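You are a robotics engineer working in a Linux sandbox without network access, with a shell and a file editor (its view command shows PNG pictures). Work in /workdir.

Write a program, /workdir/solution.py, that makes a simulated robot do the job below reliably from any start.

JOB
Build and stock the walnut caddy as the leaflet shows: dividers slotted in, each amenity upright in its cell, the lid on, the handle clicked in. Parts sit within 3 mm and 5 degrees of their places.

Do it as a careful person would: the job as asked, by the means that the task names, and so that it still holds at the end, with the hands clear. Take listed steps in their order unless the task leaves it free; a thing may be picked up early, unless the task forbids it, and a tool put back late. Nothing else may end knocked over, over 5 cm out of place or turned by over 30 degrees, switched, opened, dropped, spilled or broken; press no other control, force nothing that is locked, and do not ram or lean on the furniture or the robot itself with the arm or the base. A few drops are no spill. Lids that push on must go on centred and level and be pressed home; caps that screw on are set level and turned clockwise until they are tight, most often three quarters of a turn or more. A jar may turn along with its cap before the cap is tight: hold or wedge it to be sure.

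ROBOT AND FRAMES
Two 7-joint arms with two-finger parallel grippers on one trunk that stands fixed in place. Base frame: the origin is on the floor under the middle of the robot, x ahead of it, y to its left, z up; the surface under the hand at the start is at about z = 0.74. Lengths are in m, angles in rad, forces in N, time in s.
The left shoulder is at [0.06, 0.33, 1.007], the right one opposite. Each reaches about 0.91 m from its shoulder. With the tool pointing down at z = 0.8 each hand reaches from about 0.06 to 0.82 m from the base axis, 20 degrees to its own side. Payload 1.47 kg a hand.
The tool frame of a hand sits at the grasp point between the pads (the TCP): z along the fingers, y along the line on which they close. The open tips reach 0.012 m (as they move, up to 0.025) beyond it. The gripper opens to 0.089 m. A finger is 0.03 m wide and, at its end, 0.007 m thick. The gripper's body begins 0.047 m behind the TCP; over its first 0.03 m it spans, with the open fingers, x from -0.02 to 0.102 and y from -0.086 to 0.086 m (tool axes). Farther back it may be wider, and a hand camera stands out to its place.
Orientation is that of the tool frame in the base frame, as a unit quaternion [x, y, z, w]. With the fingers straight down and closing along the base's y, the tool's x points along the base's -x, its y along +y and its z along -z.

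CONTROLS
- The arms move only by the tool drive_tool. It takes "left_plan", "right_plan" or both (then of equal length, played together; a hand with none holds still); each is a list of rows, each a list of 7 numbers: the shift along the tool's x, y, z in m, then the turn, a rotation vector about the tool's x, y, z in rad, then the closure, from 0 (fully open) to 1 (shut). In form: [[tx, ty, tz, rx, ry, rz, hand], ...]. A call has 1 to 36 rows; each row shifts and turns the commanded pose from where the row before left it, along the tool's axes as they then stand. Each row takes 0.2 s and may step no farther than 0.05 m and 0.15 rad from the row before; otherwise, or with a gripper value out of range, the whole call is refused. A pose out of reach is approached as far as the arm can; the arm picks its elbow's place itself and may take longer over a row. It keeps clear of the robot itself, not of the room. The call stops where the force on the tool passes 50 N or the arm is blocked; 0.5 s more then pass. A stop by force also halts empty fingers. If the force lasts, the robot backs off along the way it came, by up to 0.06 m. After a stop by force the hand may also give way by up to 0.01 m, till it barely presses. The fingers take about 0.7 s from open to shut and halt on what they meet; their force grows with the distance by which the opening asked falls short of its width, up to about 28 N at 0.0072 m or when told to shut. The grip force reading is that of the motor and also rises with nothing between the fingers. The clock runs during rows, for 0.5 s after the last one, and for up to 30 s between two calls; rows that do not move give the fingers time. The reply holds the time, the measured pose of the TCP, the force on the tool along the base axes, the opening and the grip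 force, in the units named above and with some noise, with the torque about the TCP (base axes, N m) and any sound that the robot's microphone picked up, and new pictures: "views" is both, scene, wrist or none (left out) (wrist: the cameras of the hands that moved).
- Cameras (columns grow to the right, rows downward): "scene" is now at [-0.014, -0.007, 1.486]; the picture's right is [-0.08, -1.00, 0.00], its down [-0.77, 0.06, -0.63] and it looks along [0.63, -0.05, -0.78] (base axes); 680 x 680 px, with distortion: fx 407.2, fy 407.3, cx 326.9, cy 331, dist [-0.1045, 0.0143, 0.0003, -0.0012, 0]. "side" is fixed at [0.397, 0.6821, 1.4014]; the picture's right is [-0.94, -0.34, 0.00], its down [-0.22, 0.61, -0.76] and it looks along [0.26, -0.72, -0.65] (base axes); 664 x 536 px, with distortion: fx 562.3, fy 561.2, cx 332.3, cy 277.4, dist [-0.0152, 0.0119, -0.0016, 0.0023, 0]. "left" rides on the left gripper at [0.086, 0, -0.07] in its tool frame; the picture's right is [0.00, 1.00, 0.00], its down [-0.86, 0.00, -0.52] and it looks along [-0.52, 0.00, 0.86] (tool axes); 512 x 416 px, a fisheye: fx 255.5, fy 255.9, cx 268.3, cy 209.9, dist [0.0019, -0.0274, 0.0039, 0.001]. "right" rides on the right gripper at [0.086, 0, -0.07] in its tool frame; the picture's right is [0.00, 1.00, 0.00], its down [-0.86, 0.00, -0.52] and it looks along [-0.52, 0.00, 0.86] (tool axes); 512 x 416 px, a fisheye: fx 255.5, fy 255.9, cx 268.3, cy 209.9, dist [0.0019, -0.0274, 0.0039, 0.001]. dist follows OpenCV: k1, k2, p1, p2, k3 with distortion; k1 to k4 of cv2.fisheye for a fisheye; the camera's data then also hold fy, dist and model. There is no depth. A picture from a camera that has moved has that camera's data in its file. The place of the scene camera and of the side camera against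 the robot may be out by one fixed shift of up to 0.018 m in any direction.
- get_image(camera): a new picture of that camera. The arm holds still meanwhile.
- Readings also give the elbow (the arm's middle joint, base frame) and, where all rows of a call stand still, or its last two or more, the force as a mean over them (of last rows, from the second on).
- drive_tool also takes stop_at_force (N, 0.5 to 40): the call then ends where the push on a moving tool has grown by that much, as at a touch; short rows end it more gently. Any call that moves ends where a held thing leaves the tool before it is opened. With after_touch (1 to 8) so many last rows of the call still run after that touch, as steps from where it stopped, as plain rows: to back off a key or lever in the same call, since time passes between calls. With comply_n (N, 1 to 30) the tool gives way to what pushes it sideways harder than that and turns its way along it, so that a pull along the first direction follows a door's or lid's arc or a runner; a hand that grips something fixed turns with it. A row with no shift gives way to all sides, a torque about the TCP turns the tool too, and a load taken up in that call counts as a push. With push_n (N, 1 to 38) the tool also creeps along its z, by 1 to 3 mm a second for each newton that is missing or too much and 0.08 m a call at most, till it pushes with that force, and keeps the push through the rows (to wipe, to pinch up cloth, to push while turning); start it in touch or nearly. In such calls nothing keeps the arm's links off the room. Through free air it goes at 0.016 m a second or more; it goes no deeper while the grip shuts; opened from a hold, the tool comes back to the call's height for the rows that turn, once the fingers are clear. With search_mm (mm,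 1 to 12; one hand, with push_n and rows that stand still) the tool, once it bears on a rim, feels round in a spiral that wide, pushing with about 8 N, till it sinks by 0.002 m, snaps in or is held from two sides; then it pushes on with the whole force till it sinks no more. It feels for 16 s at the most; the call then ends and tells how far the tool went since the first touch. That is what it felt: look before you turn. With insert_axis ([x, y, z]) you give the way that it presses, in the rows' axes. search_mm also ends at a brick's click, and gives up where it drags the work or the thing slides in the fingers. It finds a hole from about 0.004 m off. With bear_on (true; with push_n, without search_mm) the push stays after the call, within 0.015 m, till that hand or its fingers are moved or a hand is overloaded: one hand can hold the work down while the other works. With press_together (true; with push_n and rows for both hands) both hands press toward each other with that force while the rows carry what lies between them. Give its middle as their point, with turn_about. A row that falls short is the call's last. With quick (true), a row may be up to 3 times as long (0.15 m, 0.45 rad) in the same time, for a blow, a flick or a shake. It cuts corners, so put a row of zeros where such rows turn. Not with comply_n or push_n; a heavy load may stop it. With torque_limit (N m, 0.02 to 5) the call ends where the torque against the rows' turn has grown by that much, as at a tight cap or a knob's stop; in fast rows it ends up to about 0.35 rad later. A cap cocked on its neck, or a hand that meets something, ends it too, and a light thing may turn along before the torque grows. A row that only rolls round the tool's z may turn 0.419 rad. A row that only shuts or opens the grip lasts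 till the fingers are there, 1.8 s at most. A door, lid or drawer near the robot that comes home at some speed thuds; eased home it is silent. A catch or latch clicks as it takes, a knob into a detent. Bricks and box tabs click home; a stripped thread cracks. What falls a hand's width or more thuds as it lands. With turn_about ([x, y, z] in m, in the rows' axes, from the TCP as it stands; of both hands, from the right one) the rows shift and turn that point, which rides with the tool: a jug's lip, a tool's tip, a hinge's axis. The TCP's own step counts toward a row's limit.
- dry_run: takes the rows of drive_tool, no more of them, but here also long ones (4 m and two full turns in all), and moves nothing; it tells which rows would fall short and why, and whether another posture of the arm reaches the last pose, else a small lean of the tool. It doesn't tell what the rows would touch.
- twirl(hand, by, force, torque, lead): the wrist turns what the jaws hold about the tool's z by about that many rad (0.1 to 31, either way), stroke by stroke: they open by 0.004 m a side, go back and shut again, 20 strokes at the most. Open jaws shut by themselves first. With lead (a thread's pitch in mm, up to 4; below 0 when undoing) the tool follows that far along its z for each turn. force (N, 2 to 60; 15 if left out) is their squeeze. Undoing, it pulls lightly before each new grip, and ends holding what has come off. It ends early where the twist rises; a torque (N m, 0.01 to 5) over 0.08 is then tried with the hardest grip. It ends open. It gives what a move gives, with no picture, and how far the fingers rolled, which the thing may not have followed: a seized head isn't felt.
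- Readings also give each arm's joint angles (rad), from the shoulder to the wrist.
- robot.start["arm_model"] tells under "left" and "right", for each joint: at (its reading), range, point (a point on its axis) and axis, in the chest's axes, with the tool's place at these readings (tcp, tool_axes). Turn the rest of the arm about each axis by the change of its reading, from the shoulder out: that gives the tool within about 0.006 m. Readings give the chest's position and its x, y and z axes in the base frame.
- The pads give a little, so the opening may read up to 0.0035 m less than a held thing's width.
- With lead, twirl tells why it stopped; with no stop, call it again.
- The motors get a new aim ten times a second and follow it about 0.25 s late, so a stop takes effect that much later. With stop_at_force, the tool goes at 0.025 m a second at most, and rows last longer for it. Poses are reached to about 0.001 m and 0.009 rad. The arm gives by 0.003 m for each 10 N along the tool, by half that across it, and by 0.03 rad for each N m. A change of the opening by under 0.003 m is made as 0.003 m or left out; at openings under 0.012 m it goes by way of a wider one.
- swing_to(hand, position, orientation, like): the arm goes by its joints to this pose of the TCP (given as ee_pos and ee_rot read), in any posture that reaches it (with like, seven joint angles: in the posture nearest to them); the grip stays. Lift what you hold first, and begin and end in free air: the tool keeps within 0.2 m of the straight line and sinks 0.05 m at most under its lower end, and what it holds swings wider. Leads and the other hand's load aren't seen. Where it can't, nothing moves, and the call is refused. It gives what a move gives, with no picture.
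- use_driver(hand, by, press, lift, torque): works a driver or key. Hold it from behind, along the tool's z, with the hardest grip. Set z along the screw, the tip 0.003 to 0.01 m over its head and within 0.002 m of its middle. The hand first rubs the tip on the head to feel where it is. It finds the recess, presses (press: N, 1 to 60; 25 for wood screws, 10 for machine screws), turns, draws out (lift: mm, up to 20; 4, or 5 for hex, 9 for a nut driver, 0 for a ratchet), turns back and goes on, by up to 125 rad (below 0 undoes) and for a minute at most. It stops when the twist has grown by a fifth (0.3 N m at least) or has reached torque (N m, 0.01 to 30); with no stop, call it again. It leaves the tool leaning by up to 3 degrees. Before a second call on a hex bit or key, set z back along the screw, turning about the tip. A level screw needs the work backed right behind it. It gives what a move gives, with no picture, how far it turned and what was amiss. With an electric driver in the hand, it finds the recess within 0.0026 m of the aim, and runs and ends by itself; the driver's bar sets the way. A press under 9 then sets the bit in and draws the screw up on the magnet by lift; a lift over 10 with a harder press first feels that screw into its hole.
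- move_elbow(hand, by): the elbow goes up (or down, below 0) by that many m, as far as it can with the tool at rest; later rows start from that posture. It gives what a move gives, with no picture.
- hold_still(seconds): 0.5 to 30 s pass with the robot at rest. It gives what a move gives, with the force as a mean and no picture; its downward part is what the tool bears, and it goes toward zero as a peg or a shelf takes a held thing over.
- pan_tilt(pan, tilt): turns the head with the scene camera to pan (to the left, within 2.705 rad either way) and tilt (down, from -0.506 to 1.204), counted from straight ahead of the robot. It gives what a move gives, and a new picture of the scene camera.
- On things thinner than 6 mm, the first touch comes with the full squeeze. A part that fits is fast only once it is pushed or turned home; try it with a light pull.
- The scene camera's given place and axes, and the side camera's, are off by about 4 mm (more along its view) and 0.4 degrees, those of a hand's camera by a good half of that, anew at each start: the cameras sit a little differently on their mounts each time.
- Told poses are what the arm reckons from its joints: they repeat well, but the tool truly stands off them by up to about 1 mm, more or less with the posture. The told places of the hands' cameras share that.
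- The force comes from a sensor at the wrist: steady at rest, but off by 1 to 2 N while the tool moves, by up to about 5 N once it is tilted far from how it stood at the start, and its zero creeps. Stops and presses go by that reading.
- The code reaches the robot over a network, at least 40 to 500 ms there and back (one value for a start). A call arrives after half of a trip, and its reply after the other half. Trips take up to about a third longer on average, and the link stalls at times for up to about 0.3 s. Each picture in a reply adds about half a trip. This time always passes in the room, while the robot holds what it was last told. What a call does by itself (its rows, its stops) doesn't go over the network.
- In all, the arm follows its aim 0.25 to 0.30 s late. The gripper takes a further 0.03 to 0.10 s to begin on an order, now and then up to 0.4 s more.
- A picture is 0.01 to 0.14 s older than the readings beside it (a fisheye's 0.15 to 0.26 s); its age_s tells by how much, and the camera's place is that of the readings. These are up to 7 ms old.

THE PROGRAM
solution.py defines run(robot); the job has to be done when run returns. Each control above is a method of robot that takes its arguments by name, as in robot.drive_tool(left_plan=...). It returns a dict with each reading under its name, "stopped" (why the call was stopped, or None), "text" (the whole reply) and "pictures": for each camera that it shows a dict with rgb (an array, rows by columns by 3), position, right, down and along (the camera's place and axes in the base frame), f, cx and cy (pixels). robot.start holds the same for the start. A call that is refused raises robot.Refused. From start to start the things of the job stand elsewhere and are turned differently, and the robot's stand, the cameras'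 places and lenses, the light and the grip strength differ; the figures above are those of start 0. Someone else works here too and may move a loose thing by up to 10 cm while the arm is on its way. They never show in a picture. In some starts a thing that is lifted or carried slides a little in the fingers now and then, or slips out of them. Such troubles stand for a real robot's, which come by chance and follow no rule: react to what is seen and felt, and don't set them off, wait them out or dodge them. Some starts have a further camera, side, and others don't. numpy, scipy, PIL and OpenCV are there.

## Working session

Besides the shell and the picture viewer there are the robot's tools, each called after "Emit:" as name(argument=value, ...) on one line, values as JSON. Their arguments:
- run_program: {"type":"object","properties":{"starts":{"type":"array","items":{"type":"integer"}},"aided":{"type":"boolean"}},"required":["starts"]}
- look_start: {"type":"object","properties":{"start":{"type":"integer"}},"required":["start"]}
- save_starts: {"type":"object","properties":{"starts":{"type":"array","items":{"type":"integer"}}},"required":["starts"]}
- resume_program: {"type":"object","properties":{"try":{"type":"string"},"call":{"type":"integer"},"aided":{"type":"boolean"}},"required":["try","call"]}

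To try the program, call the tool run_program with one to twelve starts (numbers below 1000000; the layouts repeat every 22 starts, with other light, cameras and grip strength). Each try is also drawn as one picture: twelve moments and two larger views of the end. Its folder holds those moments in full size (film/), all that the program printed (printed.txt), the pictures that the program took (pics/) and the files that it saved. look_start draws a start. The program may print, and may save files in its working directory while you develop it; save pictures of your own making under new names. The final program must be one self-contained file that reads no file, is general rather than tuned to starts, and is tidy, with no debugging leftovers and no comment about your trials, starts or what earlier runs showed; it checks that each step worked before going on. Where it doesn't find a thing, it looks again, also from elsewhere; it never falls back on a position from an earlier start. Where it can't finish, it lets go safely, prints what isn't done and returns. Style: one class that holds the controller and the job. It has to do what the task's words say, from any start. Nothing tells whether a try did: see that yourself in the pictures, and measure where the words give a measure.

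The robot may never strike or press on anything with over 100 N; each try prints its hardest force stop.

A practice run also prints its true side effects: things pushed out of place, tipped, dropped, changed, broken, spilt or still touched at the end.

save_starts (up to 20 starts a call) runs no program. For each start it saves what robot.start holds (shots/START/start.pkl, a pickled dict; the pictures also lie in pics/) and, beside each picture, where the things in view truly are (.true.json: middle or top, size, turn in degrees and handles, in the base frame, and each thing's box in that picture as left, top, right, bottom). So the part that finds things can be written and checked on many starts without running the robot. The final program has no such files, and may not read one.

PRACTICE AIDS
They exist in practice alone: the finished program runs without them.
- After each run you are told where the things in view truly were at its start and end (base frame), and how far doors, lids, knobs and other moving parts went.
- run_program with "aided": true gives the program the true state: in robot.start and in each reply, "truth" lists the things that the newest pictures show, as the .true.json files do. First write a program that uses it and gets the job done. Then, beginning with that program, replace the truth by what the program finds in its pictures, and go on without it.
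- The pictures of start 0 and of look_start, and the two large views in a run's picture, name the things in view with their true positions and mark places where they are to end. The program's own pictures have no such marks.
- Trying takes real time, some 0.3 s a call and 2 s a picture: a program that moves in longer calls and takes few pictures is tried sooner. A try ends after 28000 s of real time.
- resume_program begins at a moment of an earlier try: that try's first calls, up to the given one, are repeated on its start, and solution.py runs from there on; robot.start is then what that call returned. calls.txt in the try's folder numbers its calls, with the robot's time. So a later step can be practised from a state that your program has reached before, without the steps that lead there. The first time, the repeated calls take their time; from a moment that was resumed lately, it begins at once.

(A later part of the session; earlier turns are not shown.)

```bash
cd /workdir && ls && wc -l src/*.py && cat src/00_head.py src/03_const.py src/10_math.py src/20_shapes.py
```

```text
__pycache__
base.py
build.sh
cam.py
col.py
dev.py
devwrap.py
e1.py
ed.py
ev.py
fin.py
k.py
lg.sh
lgf.sh
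m1.py
m2.py
m3.py
m4.py
m5.py
m6.py
m7.py
mkcol.sh
mont.py
pics
plantest.py
runs
samples.py
shots
solution.py
src
start0
t.py
tr.py
train.py
v
   15 src/00_head.py
   26 src/03_const.py
   51 src/05_colours.py
  215 src/10_math.py
  266 src/20_shapes.py
  344 src/30_vision.py
  219 src/50_class.py
  244 src/55_look.py
   75 src/60_plan.py
  212 src/65_carry.py
   84 src/70_job.py
 1751 total
"""Builds and stocks the walnut amenity caddy with two arms and their hand cameras."""

import heapq
from functools import lru_cache
from itertools import product
from types import SimpleNamespace as Record

import cv2
import numpy as np
from scipy import ndimage
from scipy.spatial.transform import Rotation

MM = 0.001
DEG = np.pi / 180
HANDS = ("left", "right")
OPEN = 0.0888
SNUG = 0.007
TABLE_HEIGHT = 0.74
PERCH_HEIGHT = 1.03
MAT = 0.012
FLOOR = 0.010
RIM = 0.040
PITCH = 0.052
LID_SEAT = 0.037
HANDLE_SEAT = 0.0135
CARTON_SQUEEZE = 0.0035

# The leaflet's plan: rows from the back to the front, each from the left to the right.
ROWS = (
    (("mouth rinse", "blue"), ("hair balm", "yellow"), ("bath foam", "pink"), ("hand cream", "white")),
    (("sewing kit", "red"), ("shoe sponge", "black"), ("cotton buds", "green"), ("shaving foam", "orange")),
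    (("face scrub", "teal"), ("body butter", "purple"), ("foot soak", "grey"), ("cream jar", "cream")),
)
PALE = ("black", "cream", "grey", "white")

# Least merit of a pose: found by a search, found by the last search, and only checked.
FOUND = 0.8
LIKELY = 0.62
CONFIRMED = 0.5

TRIES = 12

# ---------------------------------------------------------------- poses

X, Y, Z = np.eye(3)


def unit(v):
    return v / (np.linalg.norm(v, axis=-1, keepdims=True) + 1e-12)


def turn(vector):
    return cv2.Rodrigues(np.asarray(vector, float))[0]


def turn_between(start, end):
    """Rotation vector, in base axes, from one pose's orientation to another's."""
    return Rotation.from_matrix(end[:3, :3] @ start[:3, :3].T).as_rotvec()


def pose(position=(0, 0, 0), rotation=np.eye(3)):
    matrix = np.eye(4)
    matrix[:3, :3], matrix[:3, 3] = rotation, position
    return matrix


def invert(frame):
    return np.linalg.inv(frame)


def apply(frame, points):
    return np.asarray(points, float) @ frame[:3, :3].T + frame[:3, 3]


def shifted(frame, offset):
    return pose(frame[:3, 3] + offset, frame[:3, :3])


def at_height(frame, height):
    return shifted(frame, Z * (height - frame[2, 3]))


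def turned(frame, vector, pivot):
    rotation = turn(vector)
    return pose(pivot + rotation @ (frame[:3, 3] - pivot), rotation @ frame[:3, :3])


def heading(vector):
    return np.arctan2(vector[1], vector[0])


def tool(position, yaw=0.0, lean=0.0):
    """Tool pointing down, its camera behind it, then leant ahead and yawed."""
    return pose(position, turn(Z * yaw) @ turn(-Y * lean) @ np.diag([-1.0, 1.0, -1.0]))


def aimed(point, yaw, lean, distance):
    """A tool pose whose camera sees a point from this far, below the fingers in the picture."""
    frame = tool(point, yaw, lean)
    return shifted(frame, -frame[:3, :3] @ (np.array([0.086, 0, -0.07]) + distance * np.array([-0.39, 0, 0.92])))


def between(start, end, step, angle):
    """Poses on the straight way from start (left out) to end."""
    offset, vector = end[:3, 3] - start[:3, 3], turn_between(start, end)
    count = int(max(np.linalg.norm(offset) / step, np.linalg.norm(vector) / angle)) + 1
    return [pose(start[:3, 3] + offset * k / count, turn(vector * k / count) @ start[:3, :3])
            for k in range(1, count + 1)]


def along(poses, step, angle):
    return [p for a, b in zip(poses, poses[1:]) for p in between(a, b, step, angle)]


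def lattice(*axes):
    return np.stack(np.meshgrid(*axes, indexing="ij"), -1).reshape(-1, len(axes))


def spread(half, step):
    count = int(round(half / step))
    return np.arange(-count, count + 1) * step


# ---------------------------------------------------------------- arm kinematics

def make_arm(model, chest):
    axes = unit(np.array(model["axis"], float))
    skew = np.cross(np.eye(3)[None], axes[:, None])
    tcp = pose(model["tcp"], Rotation.from_matrix(np.array(model["tool_axes"]).T).as_matrix())
    low, high = np.array(model["range"]).T
    return Record(zero=np.array(model["at"]), points=np.array(model["point"]), axes=axes,
                  skew=skew, tcp=tcp, chest=chest, low=low, high=high)


def forward(arm, joints):
    """Tool poses, joint places and joint axes for a batch of postures."""
    frame = np.tile(arm.chest, (len(joints), 1, 1))
    link = np.tile(np.eye(4), (len(joints), 1, 1))
    points, axes = [], []
    for angle, point, axis, skew in zip((joints - arm.zero).T, arm.points, arm.axes, arm.skew):
        points.append(frame[:, :3, :3] @ point + frame[:, :3, 3])
        axes.append(frame[:, :3, :3] @ axis)
        angle = angle[:, None, None]
        link[:, :3, :3] = np.eye(3) + np.sin(angle) * skew + (1 - np.cos(angle)) * (skew @ skew)
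        link[:, :3, 3] = point - link[:, :3, :3] @ point
        frame = frame @ link
    return frame @ arm.tcp, np.stack(points, 1), np.stack(axes, 1)


def inverse(arm, joints, goal, rounds, locked=()):
    """Least joint motion toward a tool pose. Gives the postures and what they miss by."""
    for k in range(rounds + 1):
        frame, points, axes = forward(arm, joints)
        twist = Rotation.from_matrix(goal[:3, :3] @ frame[:, :3, :3].transpose(0, 2, 1))
        error = np.hstack([goal[:3, 3] - frame[:, :3, 3], 0.3 * twist.as_rotvec()])
        miss = np.linalg.norm(error, axis=1)
        if k == rounds or miss.max() < 3e-4:
            return joints, miss
        rates = np.concatenate([np.cross(axes, frame[:, None, :3, 3] - points), 0.3 * axes], 2)
        rates[:, list(locked)] = 0
        normal = rates.transpose(0, 2, 1) @ rates + 1e-4 * np.eye(6)
        step = (rates @ np.linalg.solve(normal, error[..., None]))[..., 0]
        joints = joints + step / np.maximum(1, np.abs(step).max(1, keepdims=True) / 0.4)


def shoulder(arm):
    return apply(arm.chest, arm.points[0])


def side_of(arm):
    return np.sign(shoulder(arm)[1])


def overreach(arm, goal):
    """By how much the wrist would have to be farther out than the straight arm allows."""
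    offset = goal[:3, 3] - 0.247 * goal[:3, 2] - shoulder(arm)
    axial = offset @ goal[:3, 2]
    return np.hypot(axial, np.sqrt(max(0.0, offset @ offset - axial ** 2)) - 0.076) - 0.646


def perch(arm, goal):
    """A pose like this one, high up and drawn back, where the arm is free to swing."""
    offset = (goal[:3, 3] - shoulder(arm)) * [1, 1, 0]
    span = np.clip(np.linalg.norm(offset), 0.38, 0.54)
    return at_height(pose(shoulder(arm) + unit(offset) * span, goal[:3, :3]), PERCH_HEIGHT)


def azimuth(arm, point):
    return heading(point - shoulder(arm))


def winding(arm, goal):
    """How far the wrist is rolled from the end of its range at a tool pose, from 0 to a full turn."""
    yaw = heading(goal[:3, 1]) - np.pi / 2
    return side_of(arm) * (yaw - azimuth(arm, goal[:3, 3] - 0.247 * goal[:3, 2])) % (2 * np.pi)


def postures(arm, goal):
    """Postures with the elbow up that reach a tool pose."""
    swivel = -side_of(arm) * azimuth(arm, goal[:3, 3] - 0.247 * goal[:3, 2])
    seeds = np.array([[swivel - 0.8 * twist, 0.3, twist, 1.7, -0.3 * twist, bend, roll]
                      for twist in (-0.6, -0.2, 0.2, 0.6, 1.0) for bend in (1.0, -0.3) for roll in (-2, 0, 2)])
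    joints, miss = inverse(arm, seeds, goal, 20, locked=[2])
    joints = (joints[miss < MM] + np.pi) % (2 * np.pi) - np.pi
    return joints[np.unique(np.round(joints / 0.2), axis=0, return_index=True)[1]]


def link_room(arm, joints):
    """How far elbow and hand keep from the table, the walls and the robot, in units of 0.2 m."""
    frame, points, _ = forward(arm, joints)
    elbow, wrist = points[:, 3], points[:, 5]
    hand = np.stack([wrist, points[:, 6], frame[:, :3, 3]], 1)
    return 5 * np.min([wrist[:, 2] - TABLE_HEIGHT - 0.13, wrist[:, 0] - 0.08, elbow[:, 2] - 1.0,
                       0.56 - np.abs(elbow[:, 1]), side_of(arm) * elbow[:, 1] - 0.05,
                       np.linalg.norm((hand - shoulder(arm))[..., :2], axis=2).min(1) - 0.21], 0)


def ease(arm, joints, path):
    """How far each posture keeps from all limits while it follows a path; below 0, it can't."""
    low = np.maximum(arm.low + 0.12, [-1.7, -0.9, -1.4, 0.55, -2.6, -1.2, -4])
    high = np.minimum(arm.high - 0.12, [2.2, 1.7, 1.7, 2.85, 2.6, 2.5, 4])
    spare = np.full(len(joints), 0.6)
    for goal in along(path, 0.05, 0.2):
        before = joints
        joints, miss = inverse(arm, joints, goal, 4)
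        spare = np.min([spare, (joints - low).min(1), (high - joints).min(1), 500 * (1.5 * MM - miss),
                        1.0 - np.abs(joints - before).max(1), link_room(arm, joints)], 0)
        if spare.max() < 0:
            break
    return spare


def overhead(arm, x, y, height=PERCH_HEIGHT):
    """A tool pose that points down here, facing ahead as nearly as the wrist's roll allows."""
    side = side_of(arm)
    return tool((x, y, height), side * max(0.0, side * azimuth(arm, np.array([x, y, 0])) + 0.45))


def hover(arm, goal):
    """A pose over this one from which the camera has a good view, as far as the arm reaches."""
    poses = [shifted(goal, Z * height) for height in (0.06, 0.05, 0.04, 0.03)]
    return next((p for p in poses if overreach(arm, p) < -0.01), poses[-1])


def make_end(arm, hold, frame, cost):
    """One end of a transfer with what it costs the arm, or None where the arm can't be there."""
    goal = frame @ hold.tool
    slant = np.arccos(np.clip(-goal[2, 2], -1, 1))
    if slant > 58 * DEG or abs(goal[2, 1] - hold.tool[2, 1]) > 0.3:
        return None
    spare, wound = -overreach(arm, shifted(goal, Z * 0.03)), winding(arm, goal)
    if spare < 5 * MM or abs(wound - np.pi) > np.pi - 0.3:
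        return None
    cost += (0.8 * slant + 0.8 * slant ** 2 + 3 * abs(goal[2, 1] - hold.tool[2, 1]) + 0.03 * wound
             + max(0.0, 1 - spare / 0.03) + max(0.0, abs(wound - np.pi) - 2.5))
    return Record(frame=frame, tool=goal, cost=cost, winding=wound, room=None)


# ---------------------------------------------------------------- solids (made in mm, kept in m)

def box(centre, half, colour="table"):
    return Record(frame=pose(np.array(centre) * MM), half=np.array(half) * MM,
                  round=False, colour=colour)


def rod(start, end, radius, colour="table"):
    start, end = np.array(start) * MM, np.array(end) * MM
    axis = unit(end - start)
    side = unit(np.cross(Y if abs(axis[1]) < 0.9 else X, axis))
    frame = pose((start + end) / 2, np.column_stack([side, np.cross(axis, side), axis]))
    half = np.array([radius * MM, radius * MM, np.linalg.norm(end - start) / 2])
    return Record(frame=frame, half=half, round=True, colour=colour)


def drum(radius, low, high, colour):
    return rod((0, 0, low), (0, 0, high), radius, colour)


def placed(solids, frame):
    return [Record(**{**vars(solid), "frame": frame @ solid.frame}) for solid in solids]


def line(start, end, step=3.0):
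    """Points along a straight edge, each followed by the edge's direction."""
    start, end = np.array(start, float), np.array(end, float)
    count = max(6, int(np.linalg.norm(end - start) / step))
    points = start + (np.arange(count)[:, None] + 0.5) / count * (end - start)
    return np.hstack([points * MM, np.tile(unit(end - start), (count, 1))])


def ring(radius, height, centre=(0, 0)):
    angle = np.linspace(0, 2 * np.pi, int(2.5 * radius) + 8, endpoint=False)
    out = np.column_stack([np.cos(angle), np.sin(angle), 0 * angle])
    return np.hstack([(out * radius + [*centre, height]) * MM, np.cross(Z, out)])


def rectangle(a, b, height, step=3.0):
    corners = [(a, b, height), (-a, b, height), (-a, -b, height), (a, -b, height)]
    return np.vstack([line(corners[k - 1], corners[k], step) for k in range(4)])


def block_edges(a, b, height):
    uprights = [line((x, y, 0), (x, y, height)) for x in (-a, a) for y in (-b, b)]
    return [rectangle(a, b, 0), rectangle(a, b, height), *uprights]


def surface(solid, step):
    """Points spread over a solid's surface."""
    counts = np.ceil(2 * solid.half / step).astype(int) + 1
    cube = lattice(*(np.linspace(-1, 1, n) for n in counts))
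    cube = cube[np.abs(cube).max(1) > 0.999]
    if solid.round:
        cube[:, :2] = unit(cube[:, :2]) * np.abs(cube[:, :2]).max(1, keepdims=True)
    return apply(solid.frame, cube * solid.half)


def make_hold(width, height, lean=0, depth=0, shift=0, roll=0, cost=0.0):
    """The tool in a shape's frame, closing along its y, with the tips this deep past a point."""
    point = np.array([shift, 0, height]) * MM
    frame = turned(tool(point, 0, lean * DEG), X * roll * DEG, point)
    frame = shifted(frame, frame[:3, 2] * (depth * MM - fingertip(width * MM)))
    return Record(width=width * MM, tool=frame, cost=cost)


def top_holds(width, height):
    return [make_hold(width, height, lean) for lean in (0, 10, -10, 20, -20, 30, -30)]


def side_holds(width, high, middle):
    """Holds for a lying thing: from its top's side to stand it up, from elsewhere to move it."""
    holds = []
    for lean, side in product((35, 45, 55, 70, 90, 110, 120, 130), (-1, 1)):
        slant = abs(90 - lean) * DEG
        depth = min(11, (13.5 - 15 * np.sin(slant)) / np.cos(slant))
        holds.append(make_hold(width, high if lean < 90 else middle, side * lean, depth, cost=0.5))
    return holds


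def make_shape(kind, solids, edges, holds=(), symmetry=24):
    cloud = np.vstack([surface(solid, 5 * MM) for solid in solids])
    low, high = cloud.min(0), cloud.max(0)
    return Record(kind=kind, solids=solids, edges=np.vstack(edges), cloud=cloud, holds=holds,
                  symmetry=symmetry, height=high[2], half=(high - low) / 2, middle=(high + low) / 2)


def bottle_shape(colour):
    solids = [drum(17, 0, 11, colour), drum(17, 11, 47, "label"), drum(17, 47, 63, colour),
              drum(14, 63, 70, colour), drum(10.7, 70, 92, colour)]
    edges = [ring(16, 0), ring(17, 11), ring(17, 47), ring(10.3, 92)]
    return make_shape("bottle", solids, edges, top_holds(21.4, 77) + side_holds(34, 46, 33))


def carton_shape(colour):
    return make_shape("carton", [box((0, 0, 33), (18, 18, 33), colour)], block_edges(18, 18, 66),
                      top_holds(36, 55) + side_holds(36, 42, 33), 4)


def pot_shape(colour):
    solids = [drum(17.7, 0, 34, colour), drum(19, 34, 46, colour)]
    return make_shape("pot", solids, [ring(17.2, 0), ring(18.7, 46)],
                      top_holds(38, 35) + side_holds(38, 27, 32))


def jar_shape(colour):
    return make_shape("jar", [drum(19, 0, 44, colour)], [ring(18.7, 0), ring(18.8, 44), ring(16, 44)],
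                      top_holds(38, 34) + side_holds(38, 24, 22))


def lid_shape():
    solids = [drum(15, 0, 5, "wood"), drum(18.5, 5, 12, "wood"), drum(6.8, 12, 27, "wood")]
    holds = [make_hold(15, 14 + 15 * np.sin(abs(lean) * DEG), lean) for lean in (0, 10, -10, 20, -20)]
    return make_shape("lid", solids, [ring(18.3, 5), ring(18.3, 12), ring(6.6, 27)], holds)


def divider_shape(length):
    solids = [box((0, 0, 15), (length / 2, 2, 15), "wood")]
    holds = [make_hold(4, 13, lean, shift=shift, cost=abs(shift) / 30)
             for lean in (0, 15, -15, 28, -28, 38, -38) for shift in (0, 26, -26)]
    return make_shape("divider", solids, block_edges(length / 2, 2, 30), holds, 2)


def handle_shape():
    solids = []
    for side in (-1, 1):
        bends = [(side * (98.5 + 20 * np.cos(a)), 0, 116 + 20 * np.sin(a))
                 for a in np.linspace(0, np.pi / 2, 4)]
        points = [(side * 118.5, 0, 0), *bends, (side * 50, 0, 136)]
        solids += [rod(a, b, 3.5, "brass") for a, b in zip(points, points[1:])]
    solids.append(rod((-50, 0, 136), (50, 0, 136), 9, "walnut"))
    ends = [line((x, -3, 145), (x, 3, 145)) for x in (-50, 50)]
    holds = [make_hold(18, 136, lean, 16, roll=roll)
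             for lean in (0, 15, -15) for roll in (0, 12, -12, 22, -22, 32, -32)]
    return make_shape("handle", solids, ends, holds, 2)


def tray_shape():
    solids = [box((0, 0, 5), (85, 111, 5), "walnut")]
    edges = [rectangle(85, 111, 40), rectangle(76, 102, 40)]
    for side in (-1, 1):
        solids += [box((side * 80.5, 0, 25), (4.5, 111, 15), "walnut"),
                   box((0, side * 106.5, 25), (76, 4.5, 15), "walnut"),
                   rod((0, side * 118.5, 4), (0, side * 118.5, 40), 7.5, "brass")]
    return make_shape("tray", solids, edges)


def alike(shape, frame):
    """The poses that a shape's symmetry makes the same as this one."""
    if shape.symmetry > 4:
        level = heading(frame[2, :3]) if abs(frame[2, 2]) < 0.99 else 0
        frame = frame @ pose(rotation=turn(Z * level))
    return [frame @ pose(rotation=turn(Z * 2 * np.pi * k / shape.symmetry)) for k in range(shape.symmetry)]


def misfit(shape, frame, goal):
    """How far a shape's middle is from where it would be at a goal, and by what angle it is off."""
    offset = np.linalg.norm(apply(frame, shape.middle) - apply(goal, shape.middle))
    if shape.symmetry > 4:
        return offset, np.arccos(np.clip(frame[:3, 2] @ goal[:3, 2], -1, 1))
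    return offset, min(np.linalg.norm(turn_between(frame, twin)) for twin in alike(shape, goal))


def grounded(shape, rotation):
    """The pose of a shape turned like this that rests on a level top, its middle over the origin."""
    return pose(-(rotation @ shape.middle) * [1, 1, 0] - Z * (shape.cloud @ rotation[2]).min(), rotation)


def lying_poses(shape, headings):
    return [grounded(shape, turn(Z * a * DEG) @ turn(Y * np.pi / 2)) for a in headings]


def resting_poses(shape, yaw):
    """The ways in which a shape can rest that look different."""
    if shape.kind in ("divider", "lid", "handle"):
        return [pose(rotation=turn(Z * yaw))]
    standing = np.arange(0, 90, 18) if shape.kind == "carton" else [0]
    lying = np.arange(0, 360 if shape.kind == "bottle" else 180, 22.5)
    return [pose(rotation=turn(Z * a * DEG)) for a in standing] + lying_poses(shape, lying)


def fingertip(gap):
    """How far the fingertips reach beyond the TCP at this opening."""
    return np.sqrt(0.055 ** 2 - (gap / 2 - 0.009) ** 2) - 0.030


@lru_cache(maxsize=None)
def gripper(gap_mm):
    """The gripper's solids in the tool frame, and points on them with the room each one needs."""
    tip, inner = fingertip(gap_mm * MM) / MM, gap_mm / 2
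    parts = [(box((0, 0, -53), (25, 52, 8)), 4), (box((0, 0, -106), (37, 52, 45)), 6),
             (box((68, 0, -77), (38, 18, 15)), 6), (box((-42, 0, -94), (13, 15, 19)), 6),
             (rod((0, 0, -290), (0, 0, -150), 46), 10)]
    for side in (-1, 1):
        for top, bottom, wide, thick, room in ((40, 0, 30, 7.3, 0), (9, 4, 18, 10.5, 0), (40, 9, 18, 13.3, 0),
                                               (50, 40, 30, 24, 2), (60, 50, 30, 36, 3), (80, 60, 30, 47, 4)):
            centre = (0, side * (inner + thick / 2), tip - (top + bottom) / 2)
            parts.append((box(centre, (wide / 2, thick / 2, (top - bottom) / 2)), room))
    clouds = [surface(solid, (4 + 1.5 * room) * MM) for solid, room in parts]
    rooms = [np.full(len(cloud), room * MM) for cloud, (_, room) in zip(clouds, parts)]
    return Record(solids=[solid for solid, _ in parts], cloud=np.vstack(clouds),
                  room=np.concatenate(rooms))


def distance(points, solid):
    local = np.abs((points - solid.frame[:3, 3]) @ solid.frame[:3, :3])
    if solid.round:
        local[:, 0], local[:, 1] = np.hypot(local[:, 0], local[:, 1]), 0
    over = local - solid.half
    return np.linalg.norm(np.maximum(over, 0), axis=1) + np.minimum(over.max(1), 0)


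def clearance(points, solids, room=0.0, enough=0.03):
    """Least distance from points to solids; more than enough is not told apart."""
    room = np.broadcast_to(room, len(points))
    low, high = points.min(0), points.max(0)
    least = enough
    for solid in solids:
        reach = np.abs(solid.frame[:3, :3]) @ solid.half + max(least, 0) + 0.01
        centre = solid.frame[:3, 3]
        if (centre + reach > low).all() and (centre - reach < high).all():
            near = np.flatnonzero(points[:, 2] < centre[2] + reach[2])
            near = near[(np.abs(points[near] - centre) < reach).all(1)]
            if len(near):
                least = min(least, (distance(points[near], solid) - room[near]).min())
    return least


def cast(eye, rays, solids, grow=0.0):
    """Distance along each ray to the first solid that it meets, and that solid's index."""
    depth, which = np.full(len(rays), np.inf), np.full(len(rays), -1)
    for index, solid in enumerate(solids):
        half, offset = solid.half + grow, solid.frame[:3, 3] - eye
        spare = offset @ offset - half @ half
        near = np.flatnonzero(rays @ offset > (np.sqrt(spare) if spare > 0 else -9))
        if not len(near):
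            continue
        origin, way = -offset @ solid.frame[:3, :3], rays[near] @ solid.frame[:3, :3] + 1e-9
        middle, span = -origin / way, half / np.abs(way)
        if solid.round:
            flat = way[:, 0] ** 2 + way[:, 1] ** 2
            closest = -(way[:, :2] @ origin[:2]) / flat
            chord = closest ** 2 - (origin[:2] @ origin[:2] - half[0] ** 2) / flat
            middle[:, :2] = closest[:, None]
            span[:, :2] = (np.sign(chord) * np.sqrt(np.abs(chord)))[:, None]
        enter, leave = (middle - span).max(1), (middle + span).min(1)
        hit = (enter < leave) & (enter > 0) & (enter < depth[near])
        depth[near[hit]], which[near[hit]] = enter[hit], index
    return depth, which


def workbench():
    """Table, mat, walls and leaflet, about the place where the tray stands at first."""
    leaflet = box((307, -28, 120), (4, 212, 153), "paper")
    leaflet.frame = turned(leaflet.frame, Y * 27 * DEG, leaflet.frame[:3, 3])
    tops = [box((12, 0, -62), (400, 900, 50)), box((52, -22, -6), (162, 339, 6))]
    return tops, [leaflet, box((350, -28, 0), (85, 208, 40), "paper"), box((462, 0, 400), (50, 900, 600)),
                  box((0, -800, 400), (900, 50, 600))]


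def holder(shape):
    """What a divider or the handle stands in at first."""
    reach, half = (118.5, (11, 4, 17.5)) if shape.kind == "handle" else (shape.half[0] / MM - 22, (6, 4, 4.5))
    return [box((x, y, half[2]), half, "wood") for x in (-reach, reach) for y in (-6.5, 6.5)]
```

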